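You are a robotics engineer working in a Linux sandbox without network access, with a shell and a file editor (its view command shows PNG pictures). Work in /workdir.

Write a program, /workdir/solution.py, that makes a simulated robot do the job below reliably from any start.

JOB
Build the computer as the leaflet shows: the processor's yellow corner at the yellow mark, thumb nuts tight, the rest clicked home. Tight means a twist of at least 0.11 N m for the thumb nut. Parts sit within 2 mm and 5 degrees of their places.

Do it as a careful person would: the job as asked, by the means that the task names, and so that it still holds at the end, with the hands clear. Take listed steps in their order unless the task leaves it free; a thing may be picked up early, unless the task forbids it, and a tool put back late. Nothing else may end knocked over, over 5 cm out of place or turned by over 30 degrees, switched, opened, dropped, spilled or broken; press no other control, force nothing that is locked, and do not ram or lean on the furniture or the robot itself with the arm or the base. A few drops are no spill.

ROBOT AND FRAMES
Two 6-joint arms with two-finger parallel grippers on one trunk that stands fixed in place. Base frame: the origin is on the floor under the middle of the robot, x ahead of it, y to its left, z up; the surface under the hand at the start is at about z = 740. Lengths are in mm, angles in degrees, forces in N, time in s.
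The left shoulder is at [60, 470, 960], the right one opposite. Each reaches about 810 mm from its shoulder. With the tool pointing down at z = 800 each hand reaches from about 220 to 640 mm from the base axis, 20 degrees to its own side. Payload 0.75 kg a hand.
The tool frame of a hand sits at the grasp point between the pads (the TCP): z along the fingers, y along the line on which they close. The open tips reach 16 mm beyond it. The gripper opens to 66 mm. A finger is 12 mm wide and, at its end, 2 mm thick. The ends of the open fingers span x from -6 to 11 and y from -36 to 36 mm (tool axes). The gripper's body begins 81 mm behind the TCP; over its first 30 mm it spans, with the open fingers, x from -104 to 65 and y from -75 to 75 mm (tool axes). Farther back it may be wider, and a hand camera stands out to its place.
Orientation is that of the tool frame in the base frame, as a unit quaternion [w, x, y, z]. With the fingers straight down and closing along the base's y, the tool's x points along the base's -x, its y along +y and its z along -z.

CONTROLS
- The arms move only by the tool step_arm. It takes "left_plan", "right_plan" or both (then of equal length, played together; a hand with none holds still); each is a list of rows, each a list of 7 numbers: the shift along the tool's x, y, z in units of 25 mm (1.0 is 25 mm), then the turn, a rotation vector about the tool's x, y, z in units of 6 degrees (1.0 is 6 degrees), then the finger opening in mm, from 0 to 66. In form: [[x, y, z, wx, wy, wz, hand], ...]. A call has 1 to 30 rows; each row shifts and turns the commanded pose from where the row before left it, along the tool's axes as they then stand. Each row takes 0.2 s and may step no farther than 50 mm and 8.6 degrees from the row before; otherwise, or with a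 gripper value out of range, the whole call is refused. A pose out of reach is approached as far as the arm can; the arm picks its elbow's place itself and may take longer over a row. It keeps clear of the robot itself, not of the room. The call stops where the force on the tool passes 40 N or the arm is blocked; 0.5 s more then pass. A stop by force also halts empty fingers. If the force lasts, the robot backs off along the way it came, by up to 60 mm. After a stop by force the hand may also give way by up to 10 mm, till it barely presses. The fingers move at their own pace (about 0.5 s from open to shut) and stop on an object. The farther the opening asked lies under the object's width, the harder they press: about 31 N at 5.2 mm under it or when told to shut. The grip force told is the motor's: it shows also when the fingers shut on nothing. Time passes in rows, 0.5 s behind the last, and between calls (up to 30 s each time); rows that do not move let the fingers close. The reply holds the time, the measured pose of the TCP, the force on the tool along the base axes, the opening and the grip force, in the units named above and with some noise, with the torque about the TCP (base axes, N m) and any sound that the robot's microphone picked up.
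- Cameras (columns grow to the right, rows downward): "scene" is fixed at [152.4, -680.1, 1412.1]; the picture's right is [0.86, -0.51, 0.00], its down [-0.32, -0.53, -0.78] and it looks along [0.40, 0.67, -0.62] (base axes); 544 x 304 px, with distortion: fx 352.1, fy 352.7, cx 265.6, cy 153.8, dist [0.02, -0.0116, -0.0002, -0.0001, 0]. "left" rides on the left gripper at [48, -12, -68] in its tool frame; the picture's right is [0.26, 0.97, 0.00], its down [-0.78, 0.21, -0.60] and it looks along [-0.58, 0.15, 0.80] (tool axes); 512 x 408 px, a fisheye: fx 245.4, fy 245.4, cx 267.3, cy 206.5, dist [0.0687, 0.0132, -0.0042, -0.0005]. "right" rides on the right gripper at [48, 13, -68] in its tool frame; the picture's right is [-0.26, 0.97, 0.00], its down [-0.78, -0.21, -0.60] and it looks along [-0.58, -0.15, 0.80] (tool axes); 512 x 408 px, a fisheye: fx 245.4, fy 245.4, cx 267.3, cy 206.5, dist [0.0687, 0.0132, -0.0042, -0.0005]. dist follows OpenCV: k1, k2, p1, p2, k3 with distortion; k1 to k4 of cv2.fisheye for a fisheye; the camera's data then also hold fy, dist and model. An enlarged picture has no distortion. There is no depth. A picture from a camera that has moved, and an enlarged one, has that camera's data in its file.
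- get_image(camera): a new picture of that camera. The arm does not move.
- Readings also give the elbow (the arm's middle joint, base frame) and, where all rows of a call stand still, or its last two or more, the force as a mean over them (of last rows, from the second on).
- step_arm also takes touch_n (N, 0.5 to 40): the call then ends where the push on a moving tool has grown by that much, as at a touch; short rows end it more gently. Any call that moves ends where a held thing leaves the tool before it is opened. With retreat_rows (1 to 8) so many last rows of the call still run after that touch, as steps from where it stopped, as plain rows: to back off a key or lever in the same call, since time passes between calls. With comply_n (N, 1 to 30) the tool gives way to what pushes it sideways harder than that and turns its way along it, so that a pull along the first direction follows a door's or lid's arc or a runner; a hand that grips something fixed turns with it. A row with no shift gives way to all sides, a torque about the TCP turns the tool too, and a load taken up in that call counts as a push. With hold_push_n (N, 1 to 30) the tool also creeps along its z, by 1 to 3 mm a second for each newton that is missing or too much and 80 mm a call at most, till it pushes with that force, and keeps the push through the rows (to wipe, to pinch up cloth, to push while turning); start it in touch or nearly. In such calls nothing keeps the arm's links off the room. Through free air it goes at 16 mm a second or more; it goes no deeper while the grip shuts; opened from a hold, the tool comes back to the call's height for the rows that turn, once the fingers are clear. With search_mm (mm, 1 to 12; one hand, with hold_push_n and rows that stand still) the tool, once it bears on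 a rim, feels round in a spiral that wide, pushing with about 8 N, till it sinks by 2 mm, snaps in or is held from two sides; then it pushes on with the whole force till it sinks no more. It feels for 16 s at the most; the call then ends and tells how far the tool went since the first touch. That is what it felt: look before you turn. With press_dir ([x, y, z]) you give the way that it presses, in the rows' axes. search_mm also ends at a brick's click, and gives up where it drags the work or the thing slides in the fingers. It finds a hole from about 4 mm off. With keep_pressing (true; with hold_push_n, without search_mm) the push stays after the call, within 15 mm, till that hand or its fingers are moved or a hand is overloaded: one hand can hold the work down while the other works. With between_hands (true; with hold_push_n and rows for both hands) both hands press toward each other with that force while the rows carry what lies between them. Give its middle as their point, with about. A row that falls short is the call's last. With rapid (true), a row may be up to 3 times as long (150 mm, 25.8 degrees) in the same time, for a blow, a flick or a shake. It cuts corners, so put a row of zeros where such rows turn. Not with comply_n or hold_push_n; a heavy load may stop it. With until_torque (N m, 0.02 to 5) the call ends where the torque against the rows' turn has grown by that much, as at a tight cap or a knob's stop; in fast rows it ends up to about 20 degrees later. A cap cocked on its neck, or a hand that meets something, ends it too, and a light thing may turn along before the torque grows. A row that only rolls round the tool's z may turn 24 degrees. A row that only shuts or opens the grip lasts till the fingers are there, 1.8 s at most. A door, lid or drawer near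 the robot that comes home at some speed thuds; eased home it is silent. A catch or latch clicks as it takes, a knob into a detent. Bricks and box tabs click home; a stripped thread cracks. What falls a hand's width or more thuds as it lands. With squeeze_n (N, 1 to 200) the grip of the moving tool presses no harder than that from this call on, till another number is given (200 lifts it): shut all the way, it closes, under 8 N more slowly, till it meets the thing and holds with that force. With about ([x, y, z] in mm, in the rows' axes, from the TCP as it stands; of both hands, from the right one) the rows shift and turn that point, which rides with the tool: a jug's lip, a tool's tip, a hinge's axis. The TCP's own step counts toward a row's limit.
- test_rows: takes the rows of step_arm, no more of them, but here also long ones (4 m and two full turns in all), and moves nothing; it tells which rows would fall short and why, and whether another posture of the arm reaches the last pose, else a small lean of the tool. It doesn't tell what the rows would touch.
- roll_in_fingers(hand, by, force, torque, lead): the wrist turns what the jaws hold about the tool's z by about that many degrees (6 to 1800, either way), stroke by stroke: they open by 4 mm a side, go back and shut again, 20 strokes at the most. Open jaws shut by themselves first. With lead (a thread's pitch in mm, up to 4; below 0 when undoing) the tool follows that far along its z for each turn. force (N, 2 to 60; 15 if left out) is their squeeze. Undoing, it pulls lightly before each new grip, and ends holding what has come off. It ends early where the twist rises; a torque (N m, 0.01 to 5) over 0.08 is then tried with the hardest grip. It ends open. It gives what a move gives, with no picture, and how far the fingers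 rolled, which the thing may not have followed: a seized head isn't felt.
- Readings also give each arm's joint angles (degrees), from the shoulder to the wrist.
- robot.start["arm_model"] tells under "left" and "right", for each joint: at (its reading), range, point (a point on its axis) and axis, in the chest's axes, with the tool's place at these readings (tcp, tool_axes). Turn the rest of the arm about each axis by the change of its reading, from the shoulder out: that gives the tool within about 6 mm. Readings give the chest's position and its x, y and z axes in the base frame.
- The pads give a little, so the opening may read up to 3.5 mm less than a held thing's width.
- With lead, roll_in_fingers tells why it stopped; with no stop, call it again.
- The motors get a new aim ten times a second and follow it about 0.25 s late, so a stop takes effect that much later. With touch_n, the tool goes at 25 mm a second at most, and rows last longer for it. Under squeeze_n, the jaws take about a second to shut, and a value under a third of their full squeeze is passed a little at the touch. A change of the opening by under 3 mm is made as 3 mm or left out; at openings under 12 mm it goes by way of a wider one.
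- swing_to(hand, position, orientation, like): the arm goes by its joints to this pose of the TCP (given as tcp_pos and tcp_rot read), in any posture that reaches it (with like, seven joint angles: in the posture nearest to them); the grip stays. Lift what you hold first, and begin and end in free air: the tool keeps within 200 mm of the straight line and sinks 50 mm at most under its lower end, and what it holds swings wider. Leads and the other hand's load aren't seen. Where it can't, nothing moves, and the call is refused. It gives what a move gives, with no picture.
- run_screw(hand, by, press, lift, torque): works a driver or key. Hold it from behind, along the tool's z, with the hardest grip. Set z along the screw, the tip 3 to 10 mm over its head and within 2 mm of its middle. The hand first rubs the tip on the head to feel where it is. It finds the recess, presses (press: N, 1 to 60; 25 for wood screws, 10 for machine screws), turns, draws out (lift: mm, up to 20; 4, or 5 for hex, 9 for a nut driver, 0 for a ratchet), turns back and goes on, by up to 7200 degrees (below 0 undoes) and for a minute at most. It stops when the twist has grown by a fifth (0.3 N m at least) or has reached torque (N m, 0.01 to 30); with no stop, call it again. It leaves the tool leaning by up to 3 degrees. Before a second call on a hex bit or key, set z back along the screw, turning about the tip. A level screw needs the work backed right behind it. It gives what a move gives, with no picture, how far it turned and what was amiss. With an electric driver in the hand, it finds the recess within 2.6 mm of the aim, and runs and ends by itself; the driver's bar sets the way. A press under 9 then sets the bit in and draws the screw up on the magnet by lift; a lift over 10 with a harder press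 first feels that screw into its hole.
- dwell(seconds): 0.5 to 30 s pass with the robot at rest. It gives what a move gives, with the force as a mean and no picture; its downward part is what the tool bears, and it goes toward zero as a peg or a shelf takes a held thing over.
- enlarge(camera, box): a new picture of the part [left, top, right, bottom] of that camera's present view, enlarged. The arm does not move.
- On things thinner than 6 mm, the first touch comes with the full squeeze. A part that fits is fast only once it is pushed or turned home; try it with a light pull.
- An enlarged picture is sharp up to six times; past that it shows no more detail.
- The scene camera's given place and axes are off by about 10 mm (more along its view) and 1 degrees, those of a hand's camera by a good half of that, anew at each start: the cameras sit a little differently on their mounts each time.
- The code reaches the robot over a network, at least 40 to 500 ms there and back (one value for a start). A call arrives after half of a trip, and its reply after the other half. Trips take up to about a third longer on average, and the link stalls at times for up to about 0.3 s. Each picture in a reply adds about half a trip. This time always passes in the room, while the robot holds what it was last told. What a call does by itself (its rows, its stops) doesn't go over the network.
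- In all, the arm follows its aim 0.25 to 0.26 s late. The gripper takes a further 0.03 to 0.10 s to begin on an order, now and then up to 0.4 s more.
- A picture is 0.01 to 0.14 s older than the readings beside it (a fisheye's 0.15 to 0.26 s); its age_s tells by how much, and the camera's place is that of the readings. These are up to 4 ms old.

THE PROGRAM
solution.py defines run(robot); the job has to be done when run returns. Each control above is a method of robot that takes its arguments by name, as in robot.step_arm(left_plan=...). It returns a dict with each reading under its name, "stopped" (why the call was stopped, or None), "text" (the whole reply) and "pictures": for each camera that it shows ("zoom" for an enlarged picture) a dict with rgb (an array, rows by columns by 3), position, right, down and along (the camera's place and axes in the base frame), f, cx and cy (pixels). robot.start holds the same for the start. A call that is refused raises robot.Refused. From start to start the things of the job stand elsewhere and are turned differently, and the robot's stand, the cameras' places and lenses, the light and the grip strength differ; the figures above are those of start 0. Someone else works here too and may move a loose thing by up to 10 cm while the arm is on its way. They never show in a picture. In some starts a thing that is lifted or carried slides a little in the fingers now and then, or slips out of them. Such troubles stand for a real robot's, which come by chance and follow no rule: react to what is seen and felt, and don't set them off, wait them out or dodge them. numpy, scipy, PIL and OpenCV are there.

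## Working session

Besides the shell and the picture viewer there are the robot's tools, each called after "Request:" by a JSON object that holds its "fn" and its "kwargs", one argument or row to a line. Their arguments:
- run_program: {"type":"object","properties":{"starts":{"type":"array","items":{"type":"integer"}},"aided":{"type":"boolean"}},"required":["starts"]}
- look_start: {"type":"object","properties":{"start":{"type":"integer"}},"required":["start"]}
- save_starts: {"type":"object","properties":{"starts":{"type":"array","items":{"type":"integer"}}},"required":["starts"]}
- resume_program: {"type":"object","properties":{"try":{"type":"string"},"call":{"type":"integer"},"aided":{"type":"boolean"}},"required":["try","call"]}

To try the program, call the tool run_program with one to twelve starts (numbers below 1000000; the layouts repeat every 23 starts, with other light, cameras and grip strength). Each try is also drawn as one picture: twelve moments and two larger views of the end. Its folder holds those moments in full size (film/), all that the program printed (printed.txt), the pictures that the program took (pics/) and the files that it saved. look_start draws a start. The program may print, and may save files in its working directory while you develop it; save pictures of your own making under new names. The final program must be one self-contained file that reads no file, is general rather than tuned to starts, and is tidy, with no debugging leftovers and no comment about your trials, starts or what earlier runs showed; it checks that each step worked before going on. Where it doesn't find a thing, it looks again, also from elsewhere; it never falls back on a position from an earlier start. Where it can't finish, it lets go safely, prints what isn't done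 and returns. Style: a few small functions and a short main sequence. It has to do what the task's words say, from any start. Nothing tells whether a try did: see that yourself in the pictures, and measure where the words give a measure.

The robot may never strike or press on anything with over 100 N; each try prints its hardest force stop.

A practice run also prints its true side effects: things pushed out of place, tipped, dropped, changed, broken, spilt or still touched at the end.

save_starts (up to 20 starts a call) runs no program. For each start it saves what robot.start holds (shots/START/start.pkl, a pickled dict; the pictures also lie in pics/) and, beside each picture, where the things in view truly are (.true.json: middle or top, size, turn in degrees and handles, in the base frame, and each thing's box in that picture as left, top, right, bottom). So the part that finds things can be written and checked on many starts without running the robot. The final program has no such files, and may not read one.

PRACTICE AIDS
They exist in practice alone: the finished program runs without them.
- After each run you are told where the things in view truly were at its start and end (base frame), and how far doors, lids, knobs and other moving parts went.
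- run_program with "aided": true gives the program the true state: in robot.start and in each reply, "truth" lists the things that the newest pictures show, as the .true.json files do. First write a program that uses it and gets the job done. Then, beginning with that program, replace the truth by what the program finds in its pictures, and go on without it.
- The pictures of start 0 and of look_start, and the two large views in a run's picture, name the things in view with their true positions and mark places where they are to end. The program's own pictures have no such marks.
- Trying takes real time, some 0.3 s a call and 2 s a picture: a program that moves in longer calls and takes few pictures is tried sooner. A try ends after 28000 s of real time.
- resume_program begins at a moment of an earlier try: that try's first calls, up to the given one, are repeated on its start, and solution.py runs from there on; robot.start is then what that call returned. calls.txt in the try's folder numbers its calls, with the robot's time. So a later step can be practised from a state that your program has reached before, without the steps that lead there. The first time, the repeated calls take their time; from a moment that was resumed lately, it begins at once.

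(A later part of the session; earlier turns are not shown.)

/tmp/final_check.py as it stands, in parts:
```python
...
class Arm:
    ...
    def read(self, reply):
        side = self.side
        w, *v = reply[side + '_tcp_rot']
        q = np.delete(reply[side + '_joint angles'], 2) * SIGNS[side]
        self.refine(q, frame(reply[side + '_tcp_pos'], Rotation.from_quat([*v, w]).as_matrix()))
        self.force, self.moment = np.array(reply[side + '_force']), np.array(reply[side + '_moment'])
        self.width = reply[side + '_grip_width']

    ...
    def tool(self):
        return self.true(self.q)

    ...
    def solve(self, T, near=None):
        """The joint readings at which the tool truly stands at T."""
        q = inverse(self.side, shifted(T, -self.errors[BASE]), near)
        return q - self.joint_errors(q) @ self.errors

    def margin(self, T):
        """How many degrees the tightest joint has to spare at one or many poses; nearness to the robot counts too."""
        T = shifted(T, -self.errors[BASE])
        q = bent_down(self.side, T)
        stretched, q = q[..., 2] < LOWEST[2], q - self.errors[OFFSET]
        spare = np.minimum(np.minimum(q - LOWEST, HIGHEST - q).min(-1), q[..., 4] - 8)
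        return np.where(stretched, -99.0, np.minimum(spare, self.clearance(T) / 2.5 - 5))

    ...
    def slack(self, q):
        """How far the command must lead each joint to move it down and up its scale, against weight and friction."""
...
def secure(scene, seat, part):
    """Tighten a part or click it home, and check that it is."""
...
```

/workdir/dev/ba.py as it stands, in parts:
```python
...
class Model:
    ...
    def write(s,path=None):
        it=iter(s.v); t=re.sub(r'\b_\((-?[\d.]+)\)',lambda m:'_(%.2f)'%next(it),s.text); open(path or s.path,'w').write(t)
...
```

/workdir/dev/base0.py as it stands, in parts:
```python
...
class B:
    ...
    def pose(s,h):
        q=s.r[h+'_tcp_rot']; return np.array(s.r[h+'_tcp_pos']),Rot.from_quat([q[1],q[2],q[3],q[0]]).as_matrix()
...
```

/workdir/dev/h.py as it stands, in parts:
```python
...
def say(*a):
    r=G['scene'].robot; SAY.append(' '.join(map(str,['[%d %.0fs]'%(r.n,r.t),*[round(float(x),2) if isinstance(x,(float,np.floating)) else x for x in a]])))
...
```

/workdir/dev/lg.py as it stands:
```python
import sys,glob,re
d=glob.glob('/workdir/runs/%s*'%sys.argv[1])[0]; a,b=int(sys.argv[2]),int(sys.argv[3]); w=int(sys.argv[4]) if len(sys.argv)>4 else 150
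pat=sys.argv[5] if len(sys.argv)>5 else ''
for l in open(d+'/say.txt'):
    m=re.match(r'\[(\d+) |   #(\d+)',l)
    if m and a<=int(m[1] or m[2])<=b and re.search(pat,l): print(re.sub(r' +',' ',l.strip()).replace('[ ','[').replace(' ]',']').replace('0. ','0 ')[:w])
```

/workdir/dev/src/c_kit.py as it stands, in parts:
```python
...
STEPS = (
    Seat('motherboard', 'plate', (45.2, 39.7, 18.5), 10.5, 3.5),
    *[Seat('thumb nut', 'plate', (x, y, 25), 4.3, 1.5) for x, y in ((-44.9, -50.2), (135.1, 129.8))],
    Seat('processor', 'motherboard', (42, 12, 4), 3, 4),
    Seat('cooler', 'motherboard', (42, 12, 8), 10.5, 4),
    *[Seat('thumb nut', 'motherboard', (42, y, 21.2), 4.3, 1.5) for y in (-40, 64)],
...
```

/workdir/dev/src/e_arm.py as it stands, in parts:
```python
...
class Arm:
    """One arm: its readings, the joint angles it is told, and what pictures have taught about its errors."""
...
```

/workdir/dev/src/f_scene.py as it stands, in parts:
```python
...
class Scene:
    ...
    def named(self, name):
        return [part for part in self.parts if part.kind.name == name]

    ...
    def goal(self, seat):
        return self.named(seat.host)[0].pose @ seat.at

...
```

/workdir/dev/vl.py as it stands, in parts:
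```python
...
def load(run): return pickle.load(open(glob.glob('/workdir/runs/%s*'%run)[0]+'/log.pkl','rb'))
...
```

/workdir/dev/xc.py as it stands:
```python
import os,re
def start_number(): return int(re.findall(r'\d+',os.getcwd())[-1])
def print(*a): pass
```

```bash
cd /workdir/dev; python lg.py 059_start481 0 520 200 'DRAG|build|TROUBLE|STEP|INSTALL|RELAY|screw' | head -120; sed -n 285,314p src/g_plan.py
```

```text
[88 211s] INSTALL motherboard left 0.35 [13.24 88.1 22.52 175.73 -0 38.96] 25.0 9.817864765504979
[92 230s] build 0.72 [0.11 0.67 -0.08 -0.03 -0.01 0.08] [0.1 0.44 0 0 0 0.07]
[152 320s] STEP 0 True wall 568 cpu 90
[153 323s] DRAG 27.72 6.24 1.1 [-0 36. 0.] 12.0 1 [125.5 -127. 25.83]
[180 384s] build 0.76 [2.39 1.04 0.34 0.03 -0.03 -0.85] [3.46 30.17 0 0 0 10.75]
[182 386s] build 0.77 [0.03 -0.18 0.19 0.02 -0.01 -0.03] [3.48 30.05 0 0 0 10.72]
[199 449s] INSTALL thumb nut right 0.86 [-7.26 0 44.75 0 120 0.] 60.0 30.41052289006047
[203 469s] build 0.74 [0.21 0.67 -0.41 -0.18 0.07 -0.11] [3.72 30.77 0 0 0 10.61]
[337 854s] build 0.83 [0.51 0.93 -0.13 0.01 0.01 0.03] [3.72 30.77 0 0 0 10.61]
[342 859s] screwed True -2.3 True (np.float64(0.13559613557705436), np.float64(-0.2200648611699414), np.float64(0.08137767161096435))
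[342 859s] STEP 1 True wall 1100 cpu 167
[343 862s] INSTALL thumb nut left 0.24 [-0.56 0.56 47.26 61.68 148.9 -10.88] 20.0 11.99168303201828
[348 875s] build 0.67 [-0.12 -0.89 -0.66 0.04 0.09 -0.06] [3.74 30.08 0 0 0 10.59]
[438 1026s] TROUBLE the thumb nut is not on its stud
[445 1038s] build 0.76 [10.77 -6.39 -0.08 -0.01 -0.08 -4.85] [13.76 27.55 0 0 0 5.8]
[447 1041s] build 0.76 [0.23 -0.06 -0.03 -0.01 -0.06 -0.03] [13.95 27.52 0 0 0 5.77]
    tools = shifted(MEETINGS, (arms[0].shoulder + arms[1].shoulder) * [0.5, 0.5, 0])
    tools = tools[giver.margin(tools) > 5]
    poses = tools, tools @ inv(held.pose) @ grasp.pose
    costs = sum(reach_cost(arm, T, 4) + reach_cost(arm, backed(T, STAND_OFF)) / 4 for arm, T in zip(arms, poses))
    for k in np.argsort(costs)[:min(8, np.sum(costs < 8))]:
        joints = [arm.solve(T[k]) for arm, T in zip(arms, poses)]
        ways = [np.linspace(arm.solve(arm.berth), arm.solve(backed(T[k], STAND_OFF)), 6) for arm, T in zip(arms, poses)]
        if all(elbow_room(scene, arm, q, other_q, LINKS_ONLY) > 10 and min(elbow_room(scene, arm, at, other_q) for at in way) > 0
               for arm, q, other_q, way in zip(arms, joints, joints[::-1], ways)):
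            return costs[k], tools[k]
    return np.inf, None


def plan_hand_over(scene, part, goal, force):
    """The hand that takes up a part, its grasp, the other hand's grasp and their meeting, if there are such."""
    usual, start = part.kind.usual, Stop(scene, part, part.kind.every)
    then = np.min([Stop(scene, part, usual, end, force).full_costs() for end in part.kind.alike(goal)[:4]], 0)
    costs = start.full_costs()[:, :, None] + np.minimum(then, 6 + usual.costs)[::-1, None]
    order = np.argsort(costs - 0.6 * np.random.default_rng().gumbel(size=costs.shape), None)[:600]
    least, best = 20, None
    for a, g, h in zip(*np.unravel_index(order, costs.shape)):
        giver, held, grasp = scene.arms[a], start.grips.grasps[g], usual.grasps[h]
        spare = hands_room((giver, held), (scene.other(giver), grasp)) if costs[a, g, h] + 1 < least else 0
        cost = costs[a, g, h] + 2 * np.exp(-spare / 4)
        if spare > 0 and cost + 1 < least:
            more, meeting = plan_meeting(scene, giver, held, grasp)
            if cost + more < least:
                least, best = cost + more, (giver, held, grasp, meeting)
    say('hand-over plan', least)
    return best
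```

```bash
cd /workdir/dev; cat src/i_screw.py; python lg.py 059_start467 0 1000 200 'DRAG|build|TROUBLE|STEP|INSTALL|RELAY|screw' | head -120
```

```text
# ---------------------------------------------------------------- thumb nuts

PITCH, RUN, STRIDE = 0.8, 4.7, 7


def plan_strokes(scene, nut, seat):
    """The hand, and the longest sweep of grasps round a nut's head that it can make clockwise."""
    best = (0,)
    for arm, tilt, roll in product(scene.arms, (0, 15, 25, 35, 45, 55, 65), (0, 180)):
        R = [aimed(azimuth, tilt, roll) for azimuth in range(180, -360, -STRIDE)]
        tools = [frame(seat[:3, 3] + 37 * Z - turn @ PINCH, turn) for turn in R]
        sweep = []
        for tool, margin in zip(tools, [min(arm.margin(tool), arm.margin(shifted(tool, 20 * Z))) for tool in tools]):
            fits = margin > 2 and room(scene, arm, tool, 32, {nut: seat}) > 1
            smooth = sweep and np.abs(arm.solve(tool) - arm.solve(sweep[-1])).max() < 5 * STRIDE
            sweep = (sweep + [tool] if smooth else [tool]) if fits else []
            worth = min(len(sweep), 26) - tilt / 30
            if worth > best[0]:
                best = worth, arm, sweep[-26:]
    return best[1:]


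def stroke(arm, sweep, careful):
    """Go back round a nut with open fingers and turn it through a sweep; tells the twist, or None if they slip on it."""
    now = np.argmin([np.linalg.norm(gap(tool, arm.tool)[3:]) for tool in sweep])
    back = [arm.solve(tool) for tool in sweep[now::-1]]
    arm.follow(back + back[-1:], opening=32)
    arm.regain()
    say(' start', arm.miss(sweep[0], PINCH))
    if careful or np.linalg.norm(arm.miss(sweep[0], PINCH)) > 2.5:
        arm.settle(sweep[0], within=(1, 1.5, 2))
    try:
        arm.follow([arm.solve(shifted(tool, -Z)) for tool in sweep + sweep[-1:]], False, opening=0)
    except Slip:
        say('slip', arm.moment, arm.width)
        arm.grip(32)
        arm.regain()
        return None
    say(arm.miss(sweep[-1], PINCH), arm.moment, arm.force, arm.width)
    if arm.width < 10 or np.linalg.norm(arm.miss(sweep[-1], PINCH)) > 12:
        raise Trouble('the thumb nut is not on its stud')
    return arm.moment[2]


def screw(scene, nut, seat, height, host):
    """Turn a nut down its stud, stroke by stroke, until it has twice been too stiff for the fingers, and two strokes more."""
    arm, sweep = plan_strokes(scene, nut, seat)
    say('strokes', arm.side, len(sweep) * STRIDE, angle(sweep[0][:3, 2], -Z), height)
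    arm.opening = 32
    travel(scene, arm, shifted(sweep[len(sweep) // 2], 30 * Z))
    scene.look(arm, nut.middle, 35, host=host)
    arm.move(shifted(sweep[len(sweep) // 2], height * Z), 5)
    stiff = []
    while height > -6 and sum(stiff[-10:-2]) < 2:
        torque = stroke(arm, [shifted(tool, max(0, height) * Z) for tool in sweep], len(stiff) < 2)
        height -= PITCH * STRIDE * (len(sweep) - 1) / 360 * (0.2 if torque is None else 1)
        stiff.append(torque is None or height < 0.5 and torque > 0.17 + 0.008 * height)
    arm.grip(32)
    arm.move(shifted(arm.tool, 30 * Z), 6)
    return arm, sum(stiff[-10:]) > 1, height
[108 283s] INSTALL motherboard left 1.21 [5.14 88.1 23.62 0 130 0.] 50.0 6.5820112933474135
[112 300s] build 0.8 [-0.24 0.04 -0.77 -0.02 -0.02 -0.07] [-0.1 0.15 0 0 0 -0.03]
[171 391s] STEP 0 True wall 710 cpu 121
[172 394s] DRAG 61.65 11.45 3.8 [-12. 46. 0.] 18.0 1 [125.5 -127. 26.04]
[199 460s] build 0.79 [5.84 5.5 -0.3 0.04 -0.01 -3.09] [-4.63 41.29 0 0 0 14.44]
[201 463s] build 0.79 [-0.06 0.06 -0.15 0.04 -0.02 -0.05] [-4.68 41.39 0 0 0 14.39]
[201 463s] DRAG 24.17 10.64 0.87 [-16. 6. 0.] 18.0 1 [-29.8 -110.6 20.]
[229 532s] build 0.84 [1.11 0.17 0.23 -0.09 -0.07 -0.47] [-10.23 -6.98 0 0 0 17.49]
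[231 535s] build 0.84 [0.08 -0.08 0.13 -0.1 -0.07 0.07] [-10.13 -7.17 0 0 0 17.55]
[251 607s] INSTALL thumb nut right 1.41 [-8.44 0 42.96 0 110 0.] 70.0 24.354915236586606
[256 629s] build 0.72 [-0.24 0.87 0.61 -0.08 -0.12 0.02] [-10.51 -6.49 0 0 0 17.58]
[385 990s] build 0.73 [0.01 0.35 0.66 -0.05 -0.07 -0.06] [-10.63 -6.11 0 0 0 17.53]
[391 996s] screwed True -1.52 True (np.float64(0.4814308499779256), np.float64(-0.42950395125496854), np.float64(0.3909154403263901))
[391 996s] STEP 1 True wall 1207 cpu 226
[408 1036s] INSTALL thumb nut left 0.76 [-9.14 -2.45 41.83 -156.29 -20.58 -72.88] 50.0 15.894580795580154
[413 1061s] build 0.77 [0.19 -1.41 -1.63 0 0.12 0.14] [-10.11 -7.44 0 0 0 17.72]
[549 1423s] TROUBLE the thumb nut is not on its stud
[556 1435s] build 0.28 [16.99 -1.84 0.06 0.03 -0.01 3.39] [-10.11 -7.44 0 0 0 17.72]
[558 1438s] build 0.81 [25.34 -23.33 -0.21 0.03 -0.07 3.2] [16.02 -33.07 0 0 0 20.92]
[560 1441s] build 0.8 [0.03 -0.04 -0.16 0.05 -0.06 0.] [16.06 -33.08 0 0 0 20.92]
[686 1766s] build 0.8 [-0.44 2.37 0.08 0 -0 0.6] [16.09 -31.49 0 0 0 21.25]
[692 1772s] screwed True -0.12 True (np.float64(0.7095474288460252), np.float64(0.2627090175376807), np.float64(0.5241391248208006))
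[692 1772s] STEP 2 True wall 1804 cpu 309
[693 1775s] RELAY inf 1.22 left [-139.22 174.25 0 0 0 81.12]
[757 1930s] INSTALL processor right 2.69 [-5.86 0 16.12 0 130 0.] 50.0 3.370219729660519
[762 1957s] build 0.59 [-2.22 -1.39 -0.27 -0.09 -0.08 0.56] [14.36 -32.77 0 0 0 21.81]
[817 2039s] STEP 3 True wall 2025 cpu 382
[948 2308s] TROUBLE no hand can take the cooler to its place
[958 2342s] build 0.85 [-0.91 0.05 -0.22 0.02 -0.07 -0.] [13.4 -32.67 0 0 0 21.81]
[960 2345s] build 0.84 [0.07 0.18 -0.11 0.01 -0.07 0.11] [13.46 -32.56 0 0 0 21.91]
```

```bash
cd /workdir/dev; python lg.py 059_start481 395 470 200 | head -90; echo; python lg.py 059_start467 480 565 200 | head -90
```

```text
[396 941s] locate right 3 True 1.3 0.7 1078 0.24
[396 941s] locate right 1 True 1.3 0.78 222 0.68
[396 941s] try 0 0 0.64 242 [-0.21 0.23 0.12 -0.42 0.14 0.39]
[396 941s] try 0 0 0.64 242 [-0.21 0.23 0.12 -0.42 0.14 0.39]
[396 941s] slide 0.64 242 0.64 [0 0 0 0 0 0.]
[396 941s] sight True [np.True_, np.True_] [-0.41 0.49 -0.05 -0.02 -0.13 -0.17] [0.87 -0.98 2.05 0.27 -0.32 -0.07]
[402 951s] locate right 3 True 1.3 0.7 1066 0.38
[402 951s] locate right 1 True 1.3 0.79 230 0.53
[405 954s] locate left 3 True 1.3 0.73 553 0.49
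[405 954s] locate left 1 True 1.3 0.86 156 0.29
[405 954s] DONE thumb nut True False [-0.4 0.46 -0.01 -0.1 -0.01 0.]
[405 954s] strokes left 119 35.0 4.7
[405 954s] travel left None 98.75 112.1 97.1
[411 964s] locate left 3 True 1.3 0.76 428 0.95
[411 964s] locate left 1 True 1.3 0.85 158 4.54
[414 972s] start [4.45 -2.62 13.55]
[421 986s] [-0.74 -2.19 7.45] [0.07 -0.05 0.11] [-1.9 0.8 1.6] 16.2
[423 993s] start [3.52 -0.25 7.68]
[429 1005s] [-2.27 -3.7 6.69] [0.05 -0.14 0.11] [1.3 -1.2 1.9] 16.2
[431 1012s] start [-0.61 -16.81 8.95]
[438 1026s] [-0.46 0.72 6.77] [0.02 -0.03 -0.01] [-3.2 2.5 0.5] 0.0
[438 1026s] TROUBLE the thumb nut is not on its stud
[441 1031s] travel right None 194.67 194.67 198.76
[445 1038s] locate right 11 True 1.3 0.85 528 0.61
[445 1038s] build 0.76 [10.77 -6.39 -0.08 -0.01 -0.08 -4.85] [13.76 27.55 0 0 0 5.8]
[447 1041s] locate right 11 True 1.3 0.87 538 0.11
[447 1041s] build 0.76 [0.23 -0.06 -0.03 -0.01 -0.06 -0.03] [13.95 27.52 0 0 0 5.77]
[447 1041s] travel left None 103.73 223.73 147.29
[453 1051s] locate left 14 True 1.3 0.69 749 1.29
[453 1051s] locate left 14 True 1.3 0.65 1344 1.11
[453 1051s] spot thumb nut -0.54
[453 1051s] found 0.41 [161.52 137.58 12.49] [0.63 -0.75 -0.21]
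[453 1051s] study 0.44 [158.18 141.48 12.39] [0.6 -0.75 -0.28] 129.03
[453 1051s] travel right None 197.79 86.36 86.36
[458 1060s] locate right 14 True 1.3 0.79 1173 0.63
[458 1060s] locate right 14 True 1.3 0.76 1466 0.15
[458 1060s] spot thumb nut -0.28
[458 1060s] found 0.27 [134.76 169.57 44.96] [0.02 -0.04 1.]
[458 1060s] study 0.76 [134.62 170.51 45.28] [0 0 1.] -22.2
[458 1060s] travel left None 144.51 144.51 146.08
[463 1073s] locate left 14 True 1.3 0.74 635 0.88
[463 1073s] locate left 14 True 1.3 0.68 1034 0.51
[463 1073s] spot thumb nut 0.28
[463 1073s] reconsider [1.18 1.17 0.33 -0.06 -0.15 -0.17] [1. 1. -1. -0.07 0.07 0.03]
[463 1073s] reconsider [1.18 1.19 0.3] [1. 1. -1.]
[463 1073s] study 0.8 [134.68 170.7 45.61] [0 0 1.] 157.51
[463 1073s] strokes left 84 45.0 4.7
[463 1073s] travel left None 144.38 96.35 96.35
[463 1073s] travel right None 81.48 81.48 231.55

[485 1180s] locate left 3 True 1.3 0.71 451 2.79
[485 1180s] locate left 1 False 1.3 0.79 102 6.91
[488 1188s] start [0.94 0.29 -1.18]
[489 1194s] [0.43 0.41 -0.94] [-0.03 -0.14 0.03] [-5. 3.2 2.1] 16.2
[491 1200s] start [0.54 0.59 -1.39]
[492 1206s] [0.48 0.35 -0.72] [0.02 -0.09 0.06] [-3.3 1.4 1.4] 16.2
[494 1213s] start [0.95 -0.12 -0.44]
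[495 1218s] [0.78 0.32 0.25] [0.08 -0.15 0.] [-6. 4. 1.8] 16.2
[497 1225s] start [0.78 -0.22 -1.54]
[498 1231s] [0.71 0.51 -0.71] [-0.03 -0.21 0.02] [-3.6 2.3 2.] 16.2
[500 1237s] start [0.32 -0.42 -0.76]
[501 1243s] [1.13 0.95 0.06] [-0.05 -0.18 0.05] [-6.4 3.4 1.8] 16.2
[503 1250s] start [0.4 0.72 -1.63]
[504 1255s] [1.18 1.36 -0.88] [0.09 0.05 0.01] [-5. 2. 2.3] 16.2
[506 1262s] start [0.4 0.52 -1.34]
[507 1268s] [1.33 1.29 -0.48] [-0.08 -0.2 0.] [-6.6 1.4 2.9] 16.2
[509 1274s] start [0.63 0.59 -0.76]
[510 1280s] [1.74 0.92 -0.11] [-0.04 -0.22 0.06] [-6.2 3.5 1.3] 16.2
[512 1286s] start [0.28 0.81 -0.95]
[513 1292s] [1.69 1.94 0.11] [-0.04 -0.18 0.02] [-6. 2.7 1.6] 16.2
[515 1299s] start [0.49 -0.31 -1.27]
[516 1304s] [2.31 1.86 -0.18] [0.01 -0.18 0.03] [-7.1 3.7 1.7] 16.2
[518 1311s] start [0.4 0.17 -0.99]
[519 1317s] [3.03 2.13 1.24] [0.12 0.04 -0.01] [-7.3 3.8 2.1] 16.2
[521 1323s] start [0.57 0.55 -1.77]
[522 1329s] [2.89 2.65 -0.84] [0.15 0 0.05] [-7.1 3.1 2.8] 16.2
[524 1335s] start [0.06 0.72 -1.44]
[525 1341s] [3.28 3.2 -0.7] [0.02 -0.08 0.03] [-7.6 4.2 2.2] 16.2
[527 1348s] start [-0.03 1. -0.38]
[528 1354s] [4.25 3.18 1.61] [0.11 -0.1 0.02] [-6.6 3.2 1.9] 16.2
[530 1360s] start [0.11 -0.2 -1.66]
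[531 1366s] [4.12 4.83 -0.89] [0.11 -0.11 0.03] [-6.8 2.2 2.8] 16.2
[533 1372s] start [0.18 -0.02 -1.66]
[534 1378s] [4.64 4.75 -0.64] [0.12 -0.08 0.06] [-7.9 2.8 3.2] 16.2
[536 1385s] start [0.51 1.5 0.79]
[537 1390s] [5.71 4.88 2.52] [-0.03 -0.14 0.06] [-9.1 2.9 1.5] 16.2
[539 1397s] start [1.09 0.83 -1.51]
[540 1403s] [5.62 5.37 -0.23] [0.03 -0.09 0.09] [-10.4 4.6 2.6] 16.2
[542 1409s] start [2.82 -4.97 7.31]
[549 1423s] [-3.24 -1.04 -0.37] [0.02 0 0.01] [-2.7 1.7 0.3] 0.0
[549 1423s] TROUBLE the thumb nut is not on its stud
[552 1428s] travel right None 163.73 163.73 180.62
[556 1435s] locate right 12 True 1.3 0.71 518 3.3
[556 1435s] build 0.28 [16.99 -1.84 0.06 0.03 -0.01 3.39] [-10.11 -7.44 0 0 0 17.72]
[558 1438s] locate right 12 True 1.3 0.72 523 1.99
[558 1438s] build 0.81 [25.34 -23.33 -0.21 0.03 -0.07 3.2] [16.02 -33.07 0 0 0 20.92]
[560 1441s] locate right 12 True 1.3 0.72 523 2.39
[560 1441s] build 0.8 [0.03 -0.04 -0.16 0.05 -0.06 0.] [16.06 -33.08 0 0 0 20.92]
[560 1441s] travel right None 180.44 102.48 102.48
[560 1441s] travel left None 107.31 122.31 230.18
```

```bash
cd /workdir/dev; cat src/e_arm.py src/d_kin.py
```

```text
# ---------------------------------------------------------------- arm control

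KIT_AT = np.array([500.0, -20, 748])
STIFFNESS = np.array([1050, 3800, 4500, 700, 1200, 400])
EYES = {'left': twist([47.7, -12.2, -68.2, -31.1, -24.05, 72.35]), 'right': twist([47.7, 12.7, -68.3, -25.72, -33.42, 100.78])}
OPEN = 66
# The errors of an arm's readings: joint offsets, flex of shoulder and elbow, place of the base, play in the joints.
OFFSET, FLEX, BASE, PLAY = slice(0, 6), slice(6, 8), slice(8, 11), slice(11, 17)
PLAY_SIZE = np.array([0.08, 0.08, 0.08, 0.15, 0.15, 0.15])
FIRST_DOUBT = np.diag(np.r_[1.5, 1.2, 1.5, 2.5, 2.5, 2.5, 1, 1, 15, 15, 1, PLAY_SIZE] ** 2)
HAND_BALLS = np.array([(0, 0, -196, 38), (0, 0, -150, 49), (-85, 0, -114, 38), (54, 0, -86, 22),
                       *[(0, s * y, z, r) for s in (1, -1) for y, z, r in ((46, -88, 44), (31, -47, 42), (30, 0, 27))]])
PLATFORM, PEDESTAL = np.array([162, 823]), np.array([90, 903])
CLOUD = np.vstack([np.zeros(3), np.random.default_rng(0).normal(size=(2000, 3))])
RADII, LINKS_ONLY = np.r_[np.full(7, 50), np.full(7, 42), HAND_BALLS[:, 3]], slice(16)


class Trouble(Exception):
    """A step did not go as it should."""


class Refusal(Trouble):
    """The robot would not make a move."""


class Slip(Trouble):
    """What the fingers grip has slid in them."""


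class Arm:
    """One arm: its readings, the joint angles it is told, and what pictures have taught about its errors."""

    def __init__(self, robot, side):
        self.robot, self.side, self.eye = robot, side, EYES[side]
        self.errors = np.r_[np.zeros(8), -KIT_AT, np.zeros(6)]
        self.doubt, self.edges = FIRST_DOUBT, np.zeros((2, 6))
        self.opening, self.held, self.grasp, self.clicked, self.located = OPEN, None, None, False, False
        self.meeting, self.mishaps = False, []
        self.q = None
        self.read(robot.start)
        self.aim = self.q + self.slack(self.q).mean(0)
        self.sample = robot.start['pictures'][side]

    def read(self, reply):
        side = self.side
        w, *v = reply[side + '_tcp_rot']
        q = np.delete(reply[side + '_joint angles'], 2) * SIGNS[side]
        self.refine(q, frame(reply[side + '_tcp_pos'], Rotation.from_quat([*v, w]).as_matrix()))
        self.force, self.moment = np.array(reply[side + '_force']), np.array(reply[side + '_moment'])
        self.width = reply[side + '_grip_width']

    def refine(self, q, tool):
        """Take in joint readings, sharpened by the finer reading of the tool's pose."""
        J = jacobian(self.side, q)
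        q = q + np.linalg.solve(J.T @ J + 2 * np.eye(6), J.T @ gap(tool, forward(self.side, q)))
        if self.q is not None:
            keep = np.ones(17)
            keep[PLAY] = np.exp(-np.abs(q - self.q) / 6 - 0.05)
            self.errors, self.doubt = self.errors * keep, self.doubt * np.outer(keep, keep)
            self.doubt[PLAY, PLAY] += np.diag((1 - keep[PLAY] ** 2) * PLAY_SIZE ** 2)
        self.q = q

    def levers(self, q):
        """The lever (m) that a weight at the tool has on each joint."""
        return -np.degrees(jacobian(self.side, q)[2]) / 1000

    def joint_errors(self, q):
        """The matrix that turns the errors into angles at the joints."""
        M = np.zeros((6, 17))
        M[:, OFFSET] = M[:, PLAY] = np.eye(6)
        M[1:3, FLEX] = np.diag(self.levers(q)[1:3] - [0.5, 0.3])
        return M

    def true(self, q):
        return shifted(forward(self.side, q + self.joint_errors(q) @ self.errors), self.errors[BASE])

    @property
    def tool(self):
        return self.true(self.q)

    @property
    def shoulder(self):
        return SHOULDER[self.side] + self.errors[BASE]

    @property
    def berth(self):
        """The pose at which the hand is out of the way."""
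        side = np.sign(SHOULDER[self.side][1])
        return frame(self.shoulder + [230, -60 * side, 20], aimed(-15 * side, 0))

    def solve(self, T, near=None):
        """The joint readings at which the tool truly stands at T."""
        q = inverse(self.side, shifted(T, -self.errors[BASE]), near)
        return q - self.joint_errors(q) @ self.errors

    def margin(self, T):
        """How many degrees the tightest joint has to spare at one or many poses; nearness to the robot counts too."""
        T = shifted(T, -self.errors[BASE])
        q = bent_down(self.side, T)
        stretched, q = q[..., 2] < LOWEST[2], q - self.errors[OFFSET]
        spare = np.minimum(np.minimum(q - LOWEST, HIGHEST - q).min(-1), q[..., 4] - 8)
        return np.where(stretched, -99.0, np.minimum(spare, self.clearance(T) / 2.5 - 5))

    def clearance(self, T):
        """The room between the hand, at poses in the base frame, and the robot's platform or the arm's pedestal."""
        balls = HAND_BALLS[:, :3] @ T[..., :3, :3].swapaxes(-1, -2) + T[..., None, :3, 3]
        out = np.linalg.norm(balls[..., :2] - SHOULDER[self.side][:2], axis=-1)
        beyond = np.array([balls[..., ::2] - PLATFORM, np.stack([out, balls[..., 2]], -1) - PEDESTAL])
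        return (np.linalg.norm(np.maximum(beyond, 0), axis=-1) - HAND_BALLS[:, 3]).min((0, -1))

    def dread(self, T):
        """A price on one or many poses that are like those at which this hand has met with trouble."""
        return sum(1.2 * np.exp(-((T[..., :3, 3] - at[:3, 3]) ** 2).sum(-1) / 60 ** 2
                                - (3 - (T[..., :3, :3] * at[:3, :3]).sum((-1, -2))) / 0.12) for at in self.mishaps)

    def sensitivity(self, lever=(0, 0, 0)):
        """How the errors shift and turn the tool, or a point that lies so far from it."""
        H = jacobian(self.side, self.q) @ self.joint_errors(self.q)
        H[:3] += np.cross(np.radians(H[3:].T), lever).T
        H[:3, BASE] = np.eye(3)
        return H

    def learn(self, tool, doubt):
        """Kalman update from a sighting of the tool's true pose."""
        H = self.sensitivity()
        gain = self.doubt @ H.T @ np.linalg.inv(H @ self.doubt @ H.T + doubt)
        self.errors = self.errors + gain @ gap(tool, self.tool)
        self.doubt = self.doubt - gain @ H @ self.doubt

    def bodies(self, q=None):
        tool = self.tool if q is None else self.true(q)
        return [Body(shape, tool @ frame(Y * s * self.width / 2)) for shape, s in zip(FINGERS, (1, -1))] + [Body(PALM, tool)]

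    def balls(self, q):
        """The middles of the balls that cover the arm."""
        frames = chain(self.side, q + self.joint_errors(q) @ self.errors)
        shoulder, elbow, wrist = (frames[k][:3, 3] for k in (0, 2, 3))
        return np.vstack([np.linspace(shoulder, elbow, 7), np.linspace(elbow, wrist, 7),
                          apply(frames[-1], HAND_BALLS[:, :3])]) + self.errors[BASE]

    def slack(self, q):
        """How far the command must lead each joint to move it down and up its scale, against weight and friction."""
        lever = self.levers(q)
        sag = -lever * [0, 2.35, 1.4, 3.5, 3, 0]
        if self.held:
            sag = sag + self.bear(apply(inv(self.grasp.pose), self.held.shape.middle), self.held.kind.weight * Z, q)
        friction = np.array([0.25, 0.21 + abs(lever[1]), 0.35, 0.15, 0.17, 0.3])
        return np.array([sag - friction, sag + friction]) + self.edges

    def call(self, control, **arguments):
        """Work a control, and take in the readings, the sound of a catch, and the loss of a held part."""
        try:
            reply = getattr(self.robot, control)(**arguments)
        except self.robot.Refused as refusal:
            raise Refusal('the %s arm refused: %s' % (self.side, refusal))
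        self.read(reply)
        for line in reply['text'].splitlines():
            if line.startswith('heard') and ('snap' in line or 'pop' in line):
                self.clicked = line.rfind('snap') > line.rfind('pop')
        if reply['stopped'] or 'out of reach' in reply['text']:
            self.aim = self.q + self.slack(self.q).mean(0)
        if part := self.held:
            part.pose = part.carried = self.tool @ inv(self.grasp.pose)
            if self.width < 0.6 * self.grasp.width - 2:
                self.held, part.pose = None, part.rested if np.hypot(*gap(part.pose, part.rested)[:2]) < 50 else part.pose
                raise Trouble('the %s slipped out of the fingers' % part.kind.name)
        if reply['stopped']:
            raise (Slip if 'left the tool' in reply['stopped'] else Trouble)('the %s arm %s' % (self.side, reply['stopped']))

    def swing(self, aim):
        T = forward(self.side, aim)
        *v, w = Rotation.from_matrix(T[:3, :3]).as_quat()
        self.call('swing_to', hand=self.side, position=T[:3, 3].tolist(), orientation=[w, *v],
                  like=np.insert(aim * SIGNS[self.side], 2, 0).tolist())
        self.aim, self.edges = aim, 0.6 * self.edges

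    def regain(self):
        """Make the command what it is thought to be, where the arm stands; close to the robot that may be refused."""
        with suppress(Refusal):
            self.swing(self.q + self.slack(self.q).mean(0))

    def send(self, aims, **options):
        """Play commanded joint angles as rows."""
        rows, last = [], self.aim
        for aim in aims:
            aim = np.clip(aim, LOWEST - [4, 3, 8, 9, 4, 4], HIGHEST + [4, 0.9, 6, 9, 5, 4])
            d = gap(forward(self.side, aim), forward(self.side, last))
            count = int(max(np.linalg.norm(d[:3]) / 42, np.linalg.norm(d[3:]) / 7.5, np.abs(aim - last).max() / 12)) + 1
            steps = np.linspace(last, aim, count + 1)
            for a, b in zip(steps, steps[1:]):
                d = untwist(inv(forward(self.side, a)) @ forward(self.side, b))
                rows.append((b, [*(d / [25, 25, 25, 6, 6, 6]).round(6).tolist(), float(self.opening)]))
            last = aim
        for start in range(0, len(rows), 30):
            some = rows[start:start + 30]
            self.aim = some[-1][0]
            self.call('step_arm', **{self.side + '_plan': [row for _, row in some]}, **options)

    def follow(self, path, free=True, opening=None, **options):
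        """Move through joint readings, leading each joint by its slack; in free air, learn that slack."""
        lead, last, aims, heading_ = self.aim - self.q, self.q, [], np.zeros(6)
        if opening is not None:
            self.opening, aims = opening, [self.aim]
        for q in path:
            lead = np.clip(lead + 10 * (q - last), *self.slack(q))
            heading_ = np.clip(heading_ + q - last, -0.3, 0.3)
            aims.append(q + lead)
            last = q
        before = self.q
        self.send(aims, **options)
        if free:
            self.learn_slack(heading_ * (np.abs(self.q - before) > 0.15))

    def learn_slack(self, moved):
        beyond = self.aim - self.q - self.slack(self.q)
        at_edge = [(moved < -0.1) | (beyond[0] < 0), (moved > 0.1) | (beyond[1] > 0)]
        self.edges = np.clip(self.edges + 0.35 * beyond * at_edge, -0.8, 0.8)
        self.edges[:, 3:] = self.edges[:, 3:].mean(0)

    def line(self, start, goal, pace):
        """Joint readings along a straight line, `pace` mm apart and closer toward the end."""
        d = gap(goal, start)
        count = int(max(np.linalg.norm(d[:3]), 4 * np.linalg.norm(d[3:])) / pace) + 1
        shares = np.r_[np.arange(1, count) / count, 1 - 0.4 / count, 1 - 0.12 / count, 1]
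        path = [self.q]
        for share in shares:
            path.append(self.solve(between(start, goal, share), path[-1]))
        return path[1:]

    def move(self, goal, pace=10, free=True):
        self.follow(self.line(self.tool, goal, pace), free)

    def nudge(self, goal, point, free=True):
        """Bring a point of the tool to its goal by a pure shift of the command, which leaves the wrist calm."""
        tool, J = self.tool, jacobian(self.side, self.q)
        J[:3] += np.cross(np.radians(J[3:].T), tool[:3, :3] @ point).T
        miss = np.r_[apply(goal, point) - apply(tool, point), gap(goal, tool)[3:]]
        band, per_mm = self.slack(self.q), np.linalg.inv(jacobian(self.side, self.aim))[:, :3]
        shift, before = np.zeros(3), self.q
        for size in (5, 2, 0.7, 0.25):
            shifts = shift + size * CLOUD
            lead = np.clip(self.aim - self.q, *band) + shifts @ per_mm.T
            left = miss - (lead - np.clip(lead, *band)) @ J.T
            shift = shifts[(((left / [0.3, 0.3, 1, 1, 1, 1]) ** 2).sum(1) + (shifts ** 2).sum(1) / 150).argmin()]
        self.send([inverse(self.side, shifted(forward(self.side, self.aim), shift), self.aim)])
        if free:
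            self.learn_slack(self.q - before)

    def miss(self, goal, point):
        return apply(goal, point) - apply(self.tool, point)

    def settle(self, goal, point=PINCH, within=(0.6, 1.5, 0.9), tries=6):
        """Correct the tool until a point of it is close enough to its goal: sideways, in height and in angle."""
        for _ in range(tries):
            miss, askew = self.miss(goal, point), np.abs(gap(goal, self.tool)[3:]).max()
            if askew > within[2] or miss[2] > within[1] or np.linalg.norm(miss) > 5:
                self.follow([self.solve(goal, self.q)] * 2)
            elif np.hypot(*miss[:2]) > within[0] or miss[2] < -within[1]:
                self.nudge(goal, point)
            else:
                return True
        return False

    def lower(self, goal, point, entry):
        """Creep straight down to a pose, or until something bears the tool; tells the height that is left.

        The last of the way before the height `entry` is only taken when the point is well in line.
        """
        stuck = waited = 0
        while stuck < 3 and self.miss(goal, point)[2] < -0.4:
            *aside, height = -self.miss(goal, point)
            wait = entry + 0.5 < height < entry + 3 and np.hypot(*aside) > 0.7 and waited < 3
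            step = 0.2 if wait else min(2.5, max(1.6, height - entry - 2.2)) if height > entry else 2.5
            self.nudge(shifted(goal, max(height - step, -0.8) * Z), point, free=height - step > entry + 0.5)
            waited += wait
            stuck = stuck + 1 if not wait and height + self.miss(goal, point)[2] < 0.4 else 0
        return -self.miss(goal, point)[2]

    def grip(self, opening):
        self.opening = float(np.clip(opening, 0, OPEN))
        self.send([self.aim], squeeze_n=200)

    def hold(self, part, grasp):
        self.held, self.grasp, self.clicked = part, Grasp(grasp.pose, grasp.width), False
        self.grasp.pose = inv(part.pose) @ self.tool

    def bear(self, point, force, q):
        """The lead of each joint that makes a point of the tool push with a force."""
        lever = self.true(q)[:3, :3] @ point
        J = jacobian(self.side, q)
        return (np.degrees(J[:3]).T @ force + J[3:].T @ np.cross(lever, force)) / STIFFNESS

    def press(self, point, force, rows=4):
        """Push a point of the tool with a force from where it stands, and wait for it to give."""
        sag = self.slack(self.q)
        lead = self.bear(point, force, self.q)
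        lead = lead + sag.mean(0) + np.clip(lead, *(sag - sag.mean(0)))
        self.send(list(np.linspace(self.aim, self.q + lead, rows + 1)[1:]) + [self.q + lead])

    def relax(self, point):
        """Ease a push off without pulling."""
        self.press(point, -2.5 * Z, 3)


# ---------------------------------------------------------------- arm kinematics

SHOULDER = {'left': np.array([60.0, 470, 960]), 'right': np.array([60.0, -470, 960])}
SIGNS = {'left': np.array([-1, 1, 1, -1, 1, -1]), 'right': np.ones(6)}
AXES = (Z, Y, Y, Z, Y, Z)
LINKS = np.array([(0, 0, 0), (60, 0, 300), (0, 0, 300), (0, 0, 0), (0, 0, 0), (0, 0, 199.7)])
LOWEST, HIGHEST = np.array([-170, -100, 28, -165, -100, -170]), np.array([170, 69, 153, 165, 120, 170])


def chain(side, q):
    """The frame of each joint, and last that of the tool."""
    frames = [frame(SHOULDER[side])]
    for turn, axis, link in zip(q, AXES, LINKS):
        R = rot(axis * turn)
        frames.append(frames[-1] @ frame(R @ link, R))
    return frames


def forward(side, q):
    return chain(side, q)[-1]


def jacobian(side, q):
    """Shift (mm) and turn (degrees) of the tool per degree of each joint."""
    *joints, tool = chain(side, q)
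    axes = np.array([T[:3, :3] @ axis for T, axis in zip(joints, AXES)])
    arms = tool[:3, 3] - np.array([T[:3, 3] for T in joints])
    return np.hstack([np.radians(np.cross(axes, arms)), axes]).T


def bent_down(side, T):
    """Joint angles with the wrist bent down for one or many tool poses; beyond reach, the elbow is under its range."""
    x, y, z = (T[..., :3, 3] - LINKS[5, 2] * T[..., :3, 2] - SHOULDER[side]).T
    upper, fore, crank = np.hypot(60, 300), 300, heading((300, 60))
    bend = np.arccos(np.clip((x * x + y * y + z * z - upper ** 2 - fore ** 2) / (2 * upper * fore), -1, 0.9627))
    lift = heading((z, np.hypot(x, y))) - heading((upper + fore * np.cos(bend), fore * np.sin(bend)))
    q = [heading((x, y)), lift - crank, np.degrees(bend) + crank]
    M = T[..., :3, :3].swapaxes(-1, -2) @ rot(np.multiply.outer(q[0], Z)) @ rot(np.multiply.outer(q[1] + q[2], Y))
    x, y, z = M[..., 2, :].T
    return np.stack([*q, heading((x, y)), heading((z, np.hypot(x, y))), heading((-M[..., 0, 2], M[..., 1, 2]))], -1)


def inverse(side, T, near=None):
    """Joint angles for a tool pose: with the wrist bent down, or else closest to `near`."""
    q = bent_down(side, T)
    if near is None:
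        return q
    options = q, q * [1, 1, 1, 1, -1, 1] + [0, 0, 0, 180, 0, 180]
    return min((near + wrap(option - near) for option in options), key=lambda option: np.abs(option - near).sum())


def gap(A, B):
    """Shift and turn, along the base axes, that lead from pose B to pose A."""
    return np.r_[A[:3, 3] - B[:3, 3], rotvec(A[:3, :3] @ B[:3, :3].T)]


def between(A, B, share):
    d = gap(B, A) * share
    return frame(A[:3, 3] + d[:3], rot(d[3:]) @ A[:3, :3])


def backed(tool, distance):
    return tool @ frame(-distance * Z)


def aimed(azimuth, tilt, roll=0):
    """Tool orientation whose fingers lean by `tilt` from straight down toward `azimuth`."""
    return rot(Z * azimuth) @ rot(Y * (180 - tilt)) @ rot(Z * roll)
```

```bash
cd /workdir/dev; d=$(ls -d /workdir/runs/059_start481*); grep -n "" $d/say.txt | sed -n '1,3p' | cut -c1-200; awk '/^\[405 /{f=1} f{print} /^\[441 /{exit}' $d/say.txt | cut -c1-260 | head -60; sed -n 405,440p $d/calls.txt | cut -c1-260; cat x8.py | head -80
```

```text
1:[0 0s] eye [(np.float64(0.93), array([-5. ,  0.4,  6.9])), (np.float64(0.93), array([-5. ,  0.4,  6.9])), (np.float64(0.93), array([-5. ,  0.4,  6.9]))]
2:[0 0s] eye [(np.float64(0.911), array([-5. ,  2. ,  6.2])), (np.float64(0.911), array([-5. ,  2. ,  6.2])), (np.float64(0.911), array([-5. ,  1.9,  6.2]))]
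3:[0 0s] locate left 18 True 1.3 0.63 1004 5.0
[405 954s] locate left 3 True 1.3 0.73 553 0.49
[405 954s] locate left 1 True 1.3 0.86 156 0.29
[405 954s] DONE thumb nut True False [-0.4   0.46 -0.01 -0.1  -0.01  0.  ]
[405 954s] strokes left 119 35.0 4.7
[405 954s] travel left None 98.75 112.1 97.1
[411 964s] locate left 3 True 1.3 0.76 428 0.95
[411 964s] locate left 1 True 1.3 0.85 158 4.54
[414 972s]  start [ 4.45 -2.62 13.55]
[421 986s] [-0.74 -2.19  7.45] [ 0.07 -0.05  0.11] [-1.9  0.8  1.6] 16.2
[423 993s]  start [ 3.52 -0.25  7.68]
[429 1005s] [-2.27 -3.7   6.69] [ 0.05 -0.14  0.11] [ 1.3 -1.2  1.9] 16.2
[431 1012s]  start [ -0.61 -16.81   8.95]
[438 1026s] [-0.46  0.72  6.77] [ 0.02 -0.03 -0.01] [-3.2  2.5  0.5] 0.0
[438 1026s] TROUBLE the thumb nut is not on its stud
[441 1031s] travel right None 194.67 194.67 198.76
405 955.2 s get_image
406 959.0 s step_arm
407 960.0 s swing_to
408 962.7 s step_arm
409 964.0 s dwell
410 964.3 s enlarge
411 964.7 s get_image
412 967.8 s step_arm
413 971.2 s step_arm
414 972.3 s swing_to
415 973.6 s step_arm
416 974.9 s step_arm
417 976.1 s step_arm
418 977.4 s step_arm
419 978.4 s step_arm
420 979.8 s step_arm
421 985.6 s step_arm
422 991.7 s step_arm
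423 992.8 s swing_to
424 994.1 s step_arm
425 995.4 s step_arm
426 996.6 s step_arm
427 997.9 s step_arm
428 999.0 s step_arm
429 1005.1 s step_arm
430 1011.1 s step_arm
431 1012.2 s swing_to
432 1013.5 s step_arm
433 1014.8 s step_arm
434 1016.2 s step_arm
435 1017.5 s step_arm
436 1018.7 s step_arm
437 1020.0 s step_arm
438 1025.8 s step_arm
439 1026.9 s swing_to
440 1029.8 s step_arm
def experiment(scene):
    if not RESUME: begin(scene); attempt(scene,look_round); [attempt(scene,save_nut,nut) for nut in scene.named('thumb nut')]; scene.k=0; scene.bad=[]
    for k,seat in list(enumerate(STEPS[:LAST]))[scene.k:]:
        if k in (5,6,8) and 4 in scene.bad or k==4 and 3 in scene.bad: scene.bad.append(k); continue
        ok=do_step(scene,k); say('STEP',k,ok,'wall %.0f cpu %.0f'%(time.time()-T0,time.process_time()))
        scene.k=k+1
        if not ok: scene.bad.append(k)
        if not ok: let_go(scene)
        checkpoint('s%d'%k)
        if not ok and k==0: break
    let_go(scene)
    builtins.print('failed steps',scene.bad)
T0=time.time()
LAST=16; WALL=6000
```

```bash
cd /workdir/dev; cat build.py; ls; d=$(ls -d /workdir/runs/059_start481*); ls $d | head -30
```

```text
# python build.py experiment.py [run-folder checkpoint]
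import sys,glob,pickle,base64,zlib
src=''.join(open(f).read() for f in sorted(glob.glob('/workdir/dev/src/*.py')))
res=None
if len(sys.argv)>2:
    d=glob.glob('/workdir/runs/%s*'%sys.argv[2])[0]; ck=pickle.load(open(d+'/ck.pkl','rb'))[sys.argv[3]]
    res=base64.b64encode(zlib.compress(pickle.dumps(ck))); print('resume',d.split('/')[-1],'call',ck[0])
open('/workdir/solution.py','w').write(src+open('/workdir/dev/h.py').read()+'RESUME=%r\n'%res+open('/workdir/dev/xc.py').read()+open(sys.argv[1]).read())
ba.py
base0.py
bodyF.pkl
build.py
dv.py
e1.py
e101.py
e102.py
e103.py
e104.py
e105.py
e106.py
e107.py
e108.py
e109.py
e110.py
e111.py
e112.py
e113.py
e114.py
e2.py
e3.py
e4.py
e5.py
ed.py
final.py
final_v1.py
final_v2.py
final_v3.py
geom.py
h.py
he29.pkl
head.txt
ix.py
kin.py
kit.py
kit_p.py
kit_p2.py
kit_p3.py
kit_p4.py
kit_p5.py
lg.py
lib.py
mont.py
o1.txt
o2.txt
p1.py
p2.py
p3.py
picks.pkl
poses29.pkl
poses29_a.pkl
sm.py
src
src_bak1
src_bak2
src_bak3
src_bak4
src_bak5
src_bak6
src_bak_046
src_bak_050
src_bak_059
st.py
sweeps.pkl
t1.py
t10.py
t100.py
t101.py
t102.py
t103.py
t104.py
t105.py
t106.py
t107.py
t108.py
t11.py
t12.py
t13.py
t14.py
t15.py
t16.out
t16.py
t17.py
t18.py
t19.py
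t2.py
t20.py
t21.py
t22.py
t23.py
t24.py
t25.py
t26.py
t27.py
t28.py
t29.py
t3.py
t30.py
t31.py
t32.py
t33.py
t34.py
t35.py
t36.py
t37.py
t38.py
t39.py
t4.py
t40.py
t41.py
t42.py
t43.py
t44.py
t45.py
t46.py
t47.py
t48.py
t49.py
t5.py
t50.py
t51.py
t52.py
t53.py
t54.py
t55.py
t56.py
t57.py
t6.py
t60.py
t61.py
t62.py
t63.py
t64.py
t65.py
t66.py
t67.py
t7.py
t70.py
t71.py
t72.py
t73.py
t74.py
t75.py
t76.py
t77.py
t78.py
t8.py
t80.py
t81.py
t82.py
t83.py
t84.py
t9.py
t90.py
t91.py
t92.py
t93.py
t94.py
t95.py
t96.py
t97.py
t98.py
t99.py
vc.py
vision.py
vl.py
vw.py
x1.py
x10.py
x11.py
x12.py
x13.py
x14.py
x15.py
x16.py
x17.py
x2.py
x3.py
x4.py
x5.py
x6.py
x7.py
x8.py
x9.py
xc.py
calls.txt
ck.pkl
film
film.png
log.pkl
pics
printed.txt
say.txt
solution.py
```

```bash
cd /workdir/dev; cat h.py; cat xc.py; cat x17.py | head -40
```

```text
# ======== development harness
import pickle, base64, traceback, time, zlib
np.set_printoptions(precision=2,suppress=True,linewidth=200)
class Counted:
    def __init__(s, robot, n): s._r=robot; s.n=n; s.start=robot.start; s.Refused=robot.Refused; s.last=robot.start; s.t=0; s.truth={}
    def __getattr__(s,k):
        f=getattr(s._r,k)
        def g(**a):
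            if k!='test_rows': s.n+=1
            if time.time()-T0>WALL: raise RuntimeError('wall limit')
            r=f(**a)
            if 'time_s' in r: s.last=r; s.t=r['time_s']
            extra=[l for l in r['text'].split('\n') if l.strip() and not l.startswith(('left_','right_','time_s','chest','left joints allow','right joints allow','stops so far'))]
            if extra and k not in ('get_image','enlarge'): SAY.append('   #%d %s: '%(s.n,k)+' | '.join(extra)[:260])
            if 'truth' in r: s.truth=r['truth']
            return r
        return g
def get_state(scene):
    ix={id(p):i for i,p in enumerate(scene.parts)}
    arms=[dict({k:v for k,v in vars(a).items() if k not in ('robot','held','grasp','sample')},sample=dict(a.sample,rgb=np.zeros(a.sample['rgb'].shape[:2]+(0,))),held=ix.get(id(a.held)),grasp=dict(vars(a.grasp)) if a.grasp else None) for a in scene.arms]
    parts=[{k:v for k,v in vars(p).items() if k not in ('shape','kind')} for p in scene.parts]
    rest={k:v for k,v in vars(scene).items() if k not in ('robot','arms','parts','bench','leaflet')}
    return pickle.dumps((arms,parts,rest))
def set_state(blob,robot=None):
    arms,parts,rest=pickle.loads(blob)
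    scene=Scene.__new__(Scene); scene.robot=robot; vars(scene).update(rest)
    scene.bench, scene.leaflet = Body(BENCH, frame()), Body(LEAFLET, frame())
    scene.parts=[Part(kind, home) for kind in KINDS.values() for home in kind.homes]
    for p,d in zip(scene.parts,parts): vars(p).update(d)
    scene.arms=[]
    for d in arms:
        a=Arm.__new__(Arm); a.meeting=False; a.mishaps=[]; vars(a).update(d); a.robot=robot
        a.held=None if d['held'] is None else scene.parts[d['held']]
        if d['grasp']: a.grasp=Grasp.__new__(Grasp); vars(a.grasp).update(d['grasp'])
        scene.arms.append(a)
    return scene
LOG=[]; CK={}; G={}
def snap(label,shots=()):
    sc=G['scene']
    LOG.append((sc.robot.n,label,[({k:v for k,v in vars(s).items() if k not in ('slopes','rgb','hands')},cv2.imencode('.jpg',s.rgb,[1,96])[1]) for s in shots],get_state(sc)))
SAY=[]
def say(*a):
    r=G['scene'].robot; SAY.append(' '.join(map(str,['[%d %.0fs]'%(r.n,r.t),*[round(float(x),2) if isinstance(x,(float,np.floating)) else x for x in a]])))
def checkpoint(name):
    sc=G['scene']
    sc.arms[0].call('dwell',seconds=0.5)
    CK[name]=(sc.robot.n,get_state(sc)); say('checkpoint',name)
import builtins
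def run(robot):
    try:
        if RESUME:
            n,blob=pickle.loads(zlib.decompress(base64.b64decode(RESUME)))
            r=Counted(robot,n); G['scene']=set_state(blob,r)
        else:
            r=Counted(robot,0); G['scene']=Scene(r)
        experiment(G['scene'])
    except Exception: SAY.append(traceback.format_exc(limit=-6)); builtins.print(traceback.format_exc(limit=-1)[-200:])
    finally:
        say('end'); open('say.txt','w').write('\n'.join(SAY)+'\n'); pickle.dump(LOG,open('log.pkl','wb')); pickle.dump(CK,open('ck.pkl','wb'))
import os,re
def start_number(): return int(re.findall(r'\d+',os.getcwd())[-1])
def print(*a): pass
def experiment(scene):
    arm=scene.arms[1]; r=scene.robot
    for row in ([0.004,0,0,0,0,0,66],[0,0,0,0,0,0.004,66],[0.0004,0,0,0,0,0,66]):
        arm.regain(); before=forward('right',arm.q)
        for k in range(12): arm.call('step_arm',right_plan=[row]*30)
        builtins.print(row,gap(forward('right',arm.q),before))
    arm.regain(); aim=arm.aim
    for name,rows in (('shift',[[1.2345678,0,0,0,0,0,66]]+[[-1.2345678/5,0,0,0,0,0,66]]*5),):
        q=arm.q
        for k in range(12): arm.call('step_arm',right_plan=rows*5)
        q1=arm.q; arm.swing(aim); builtins.print(name,gap(forward('right',q1),forward('right',q)),gap(forward('right',arm.q),forward('right',q)))
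T0=time.time()
LAST=16; WALL=1500
```

```bash
cd /workdir/dev; python - <<'E'
s=open('build.py').read()
s=s.replace("ck=pickle.load(open(d+'/ck.pkl','rb'))[sys.argv[3]]","ck=[(e[0],e[3]) for e in pickle.load(open(d+'/log.pkl','rb')) if e[0]<=int(sys.argv[3])][-1] if sys.argv[3].isdigit() else pickle.load(open(d+'/ck.pkl','rb'))[sys.argv[3]]")
open('build.py','w').write(s)
E
cat > x18.py <<'E'
def experiment(scene):
    seat=STEPS[2]
    nut=min((p for p in scene.named('thumb nut') if not p.fitted),key=lambda p:np.linalg.norm(p.pose[:3,3]-scene.goal(seat)[:3,3]))
    old=Arm.call
    def call(self,control,**a):
        try: old(self,control,**a)
        finally:
            if control in('step_arm','swing_to'): say('   ',self.side,control,len(a.get(self.side+'_plan',[])),'q',self.q,'aim-q',self.aim-self.q,'mid',self.slack(self.q).mean(0),'F',self.force,self.width,'tcp',self.tool[:3,3])
    Arm.call=call
    n=[0]; olds=stroke
    def st(arm,sweep,careful):
        n[0]+=1
        if n[0]==1:
            for T in sweep: say('sweep',arm.solve(T),arm.margin(T),T[:3,3])
        if n[0]>4: raise RuntimeError('enough')
        return olds(arm,sweep,careful)
    globals()['stroke']=st
    secure(scene,seat,nut)
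T0=time.time()
LAST=16; WALL=1500
E
python build.py x18.py 059_start481 405
```

```text
resume 059_start481 call 405
```

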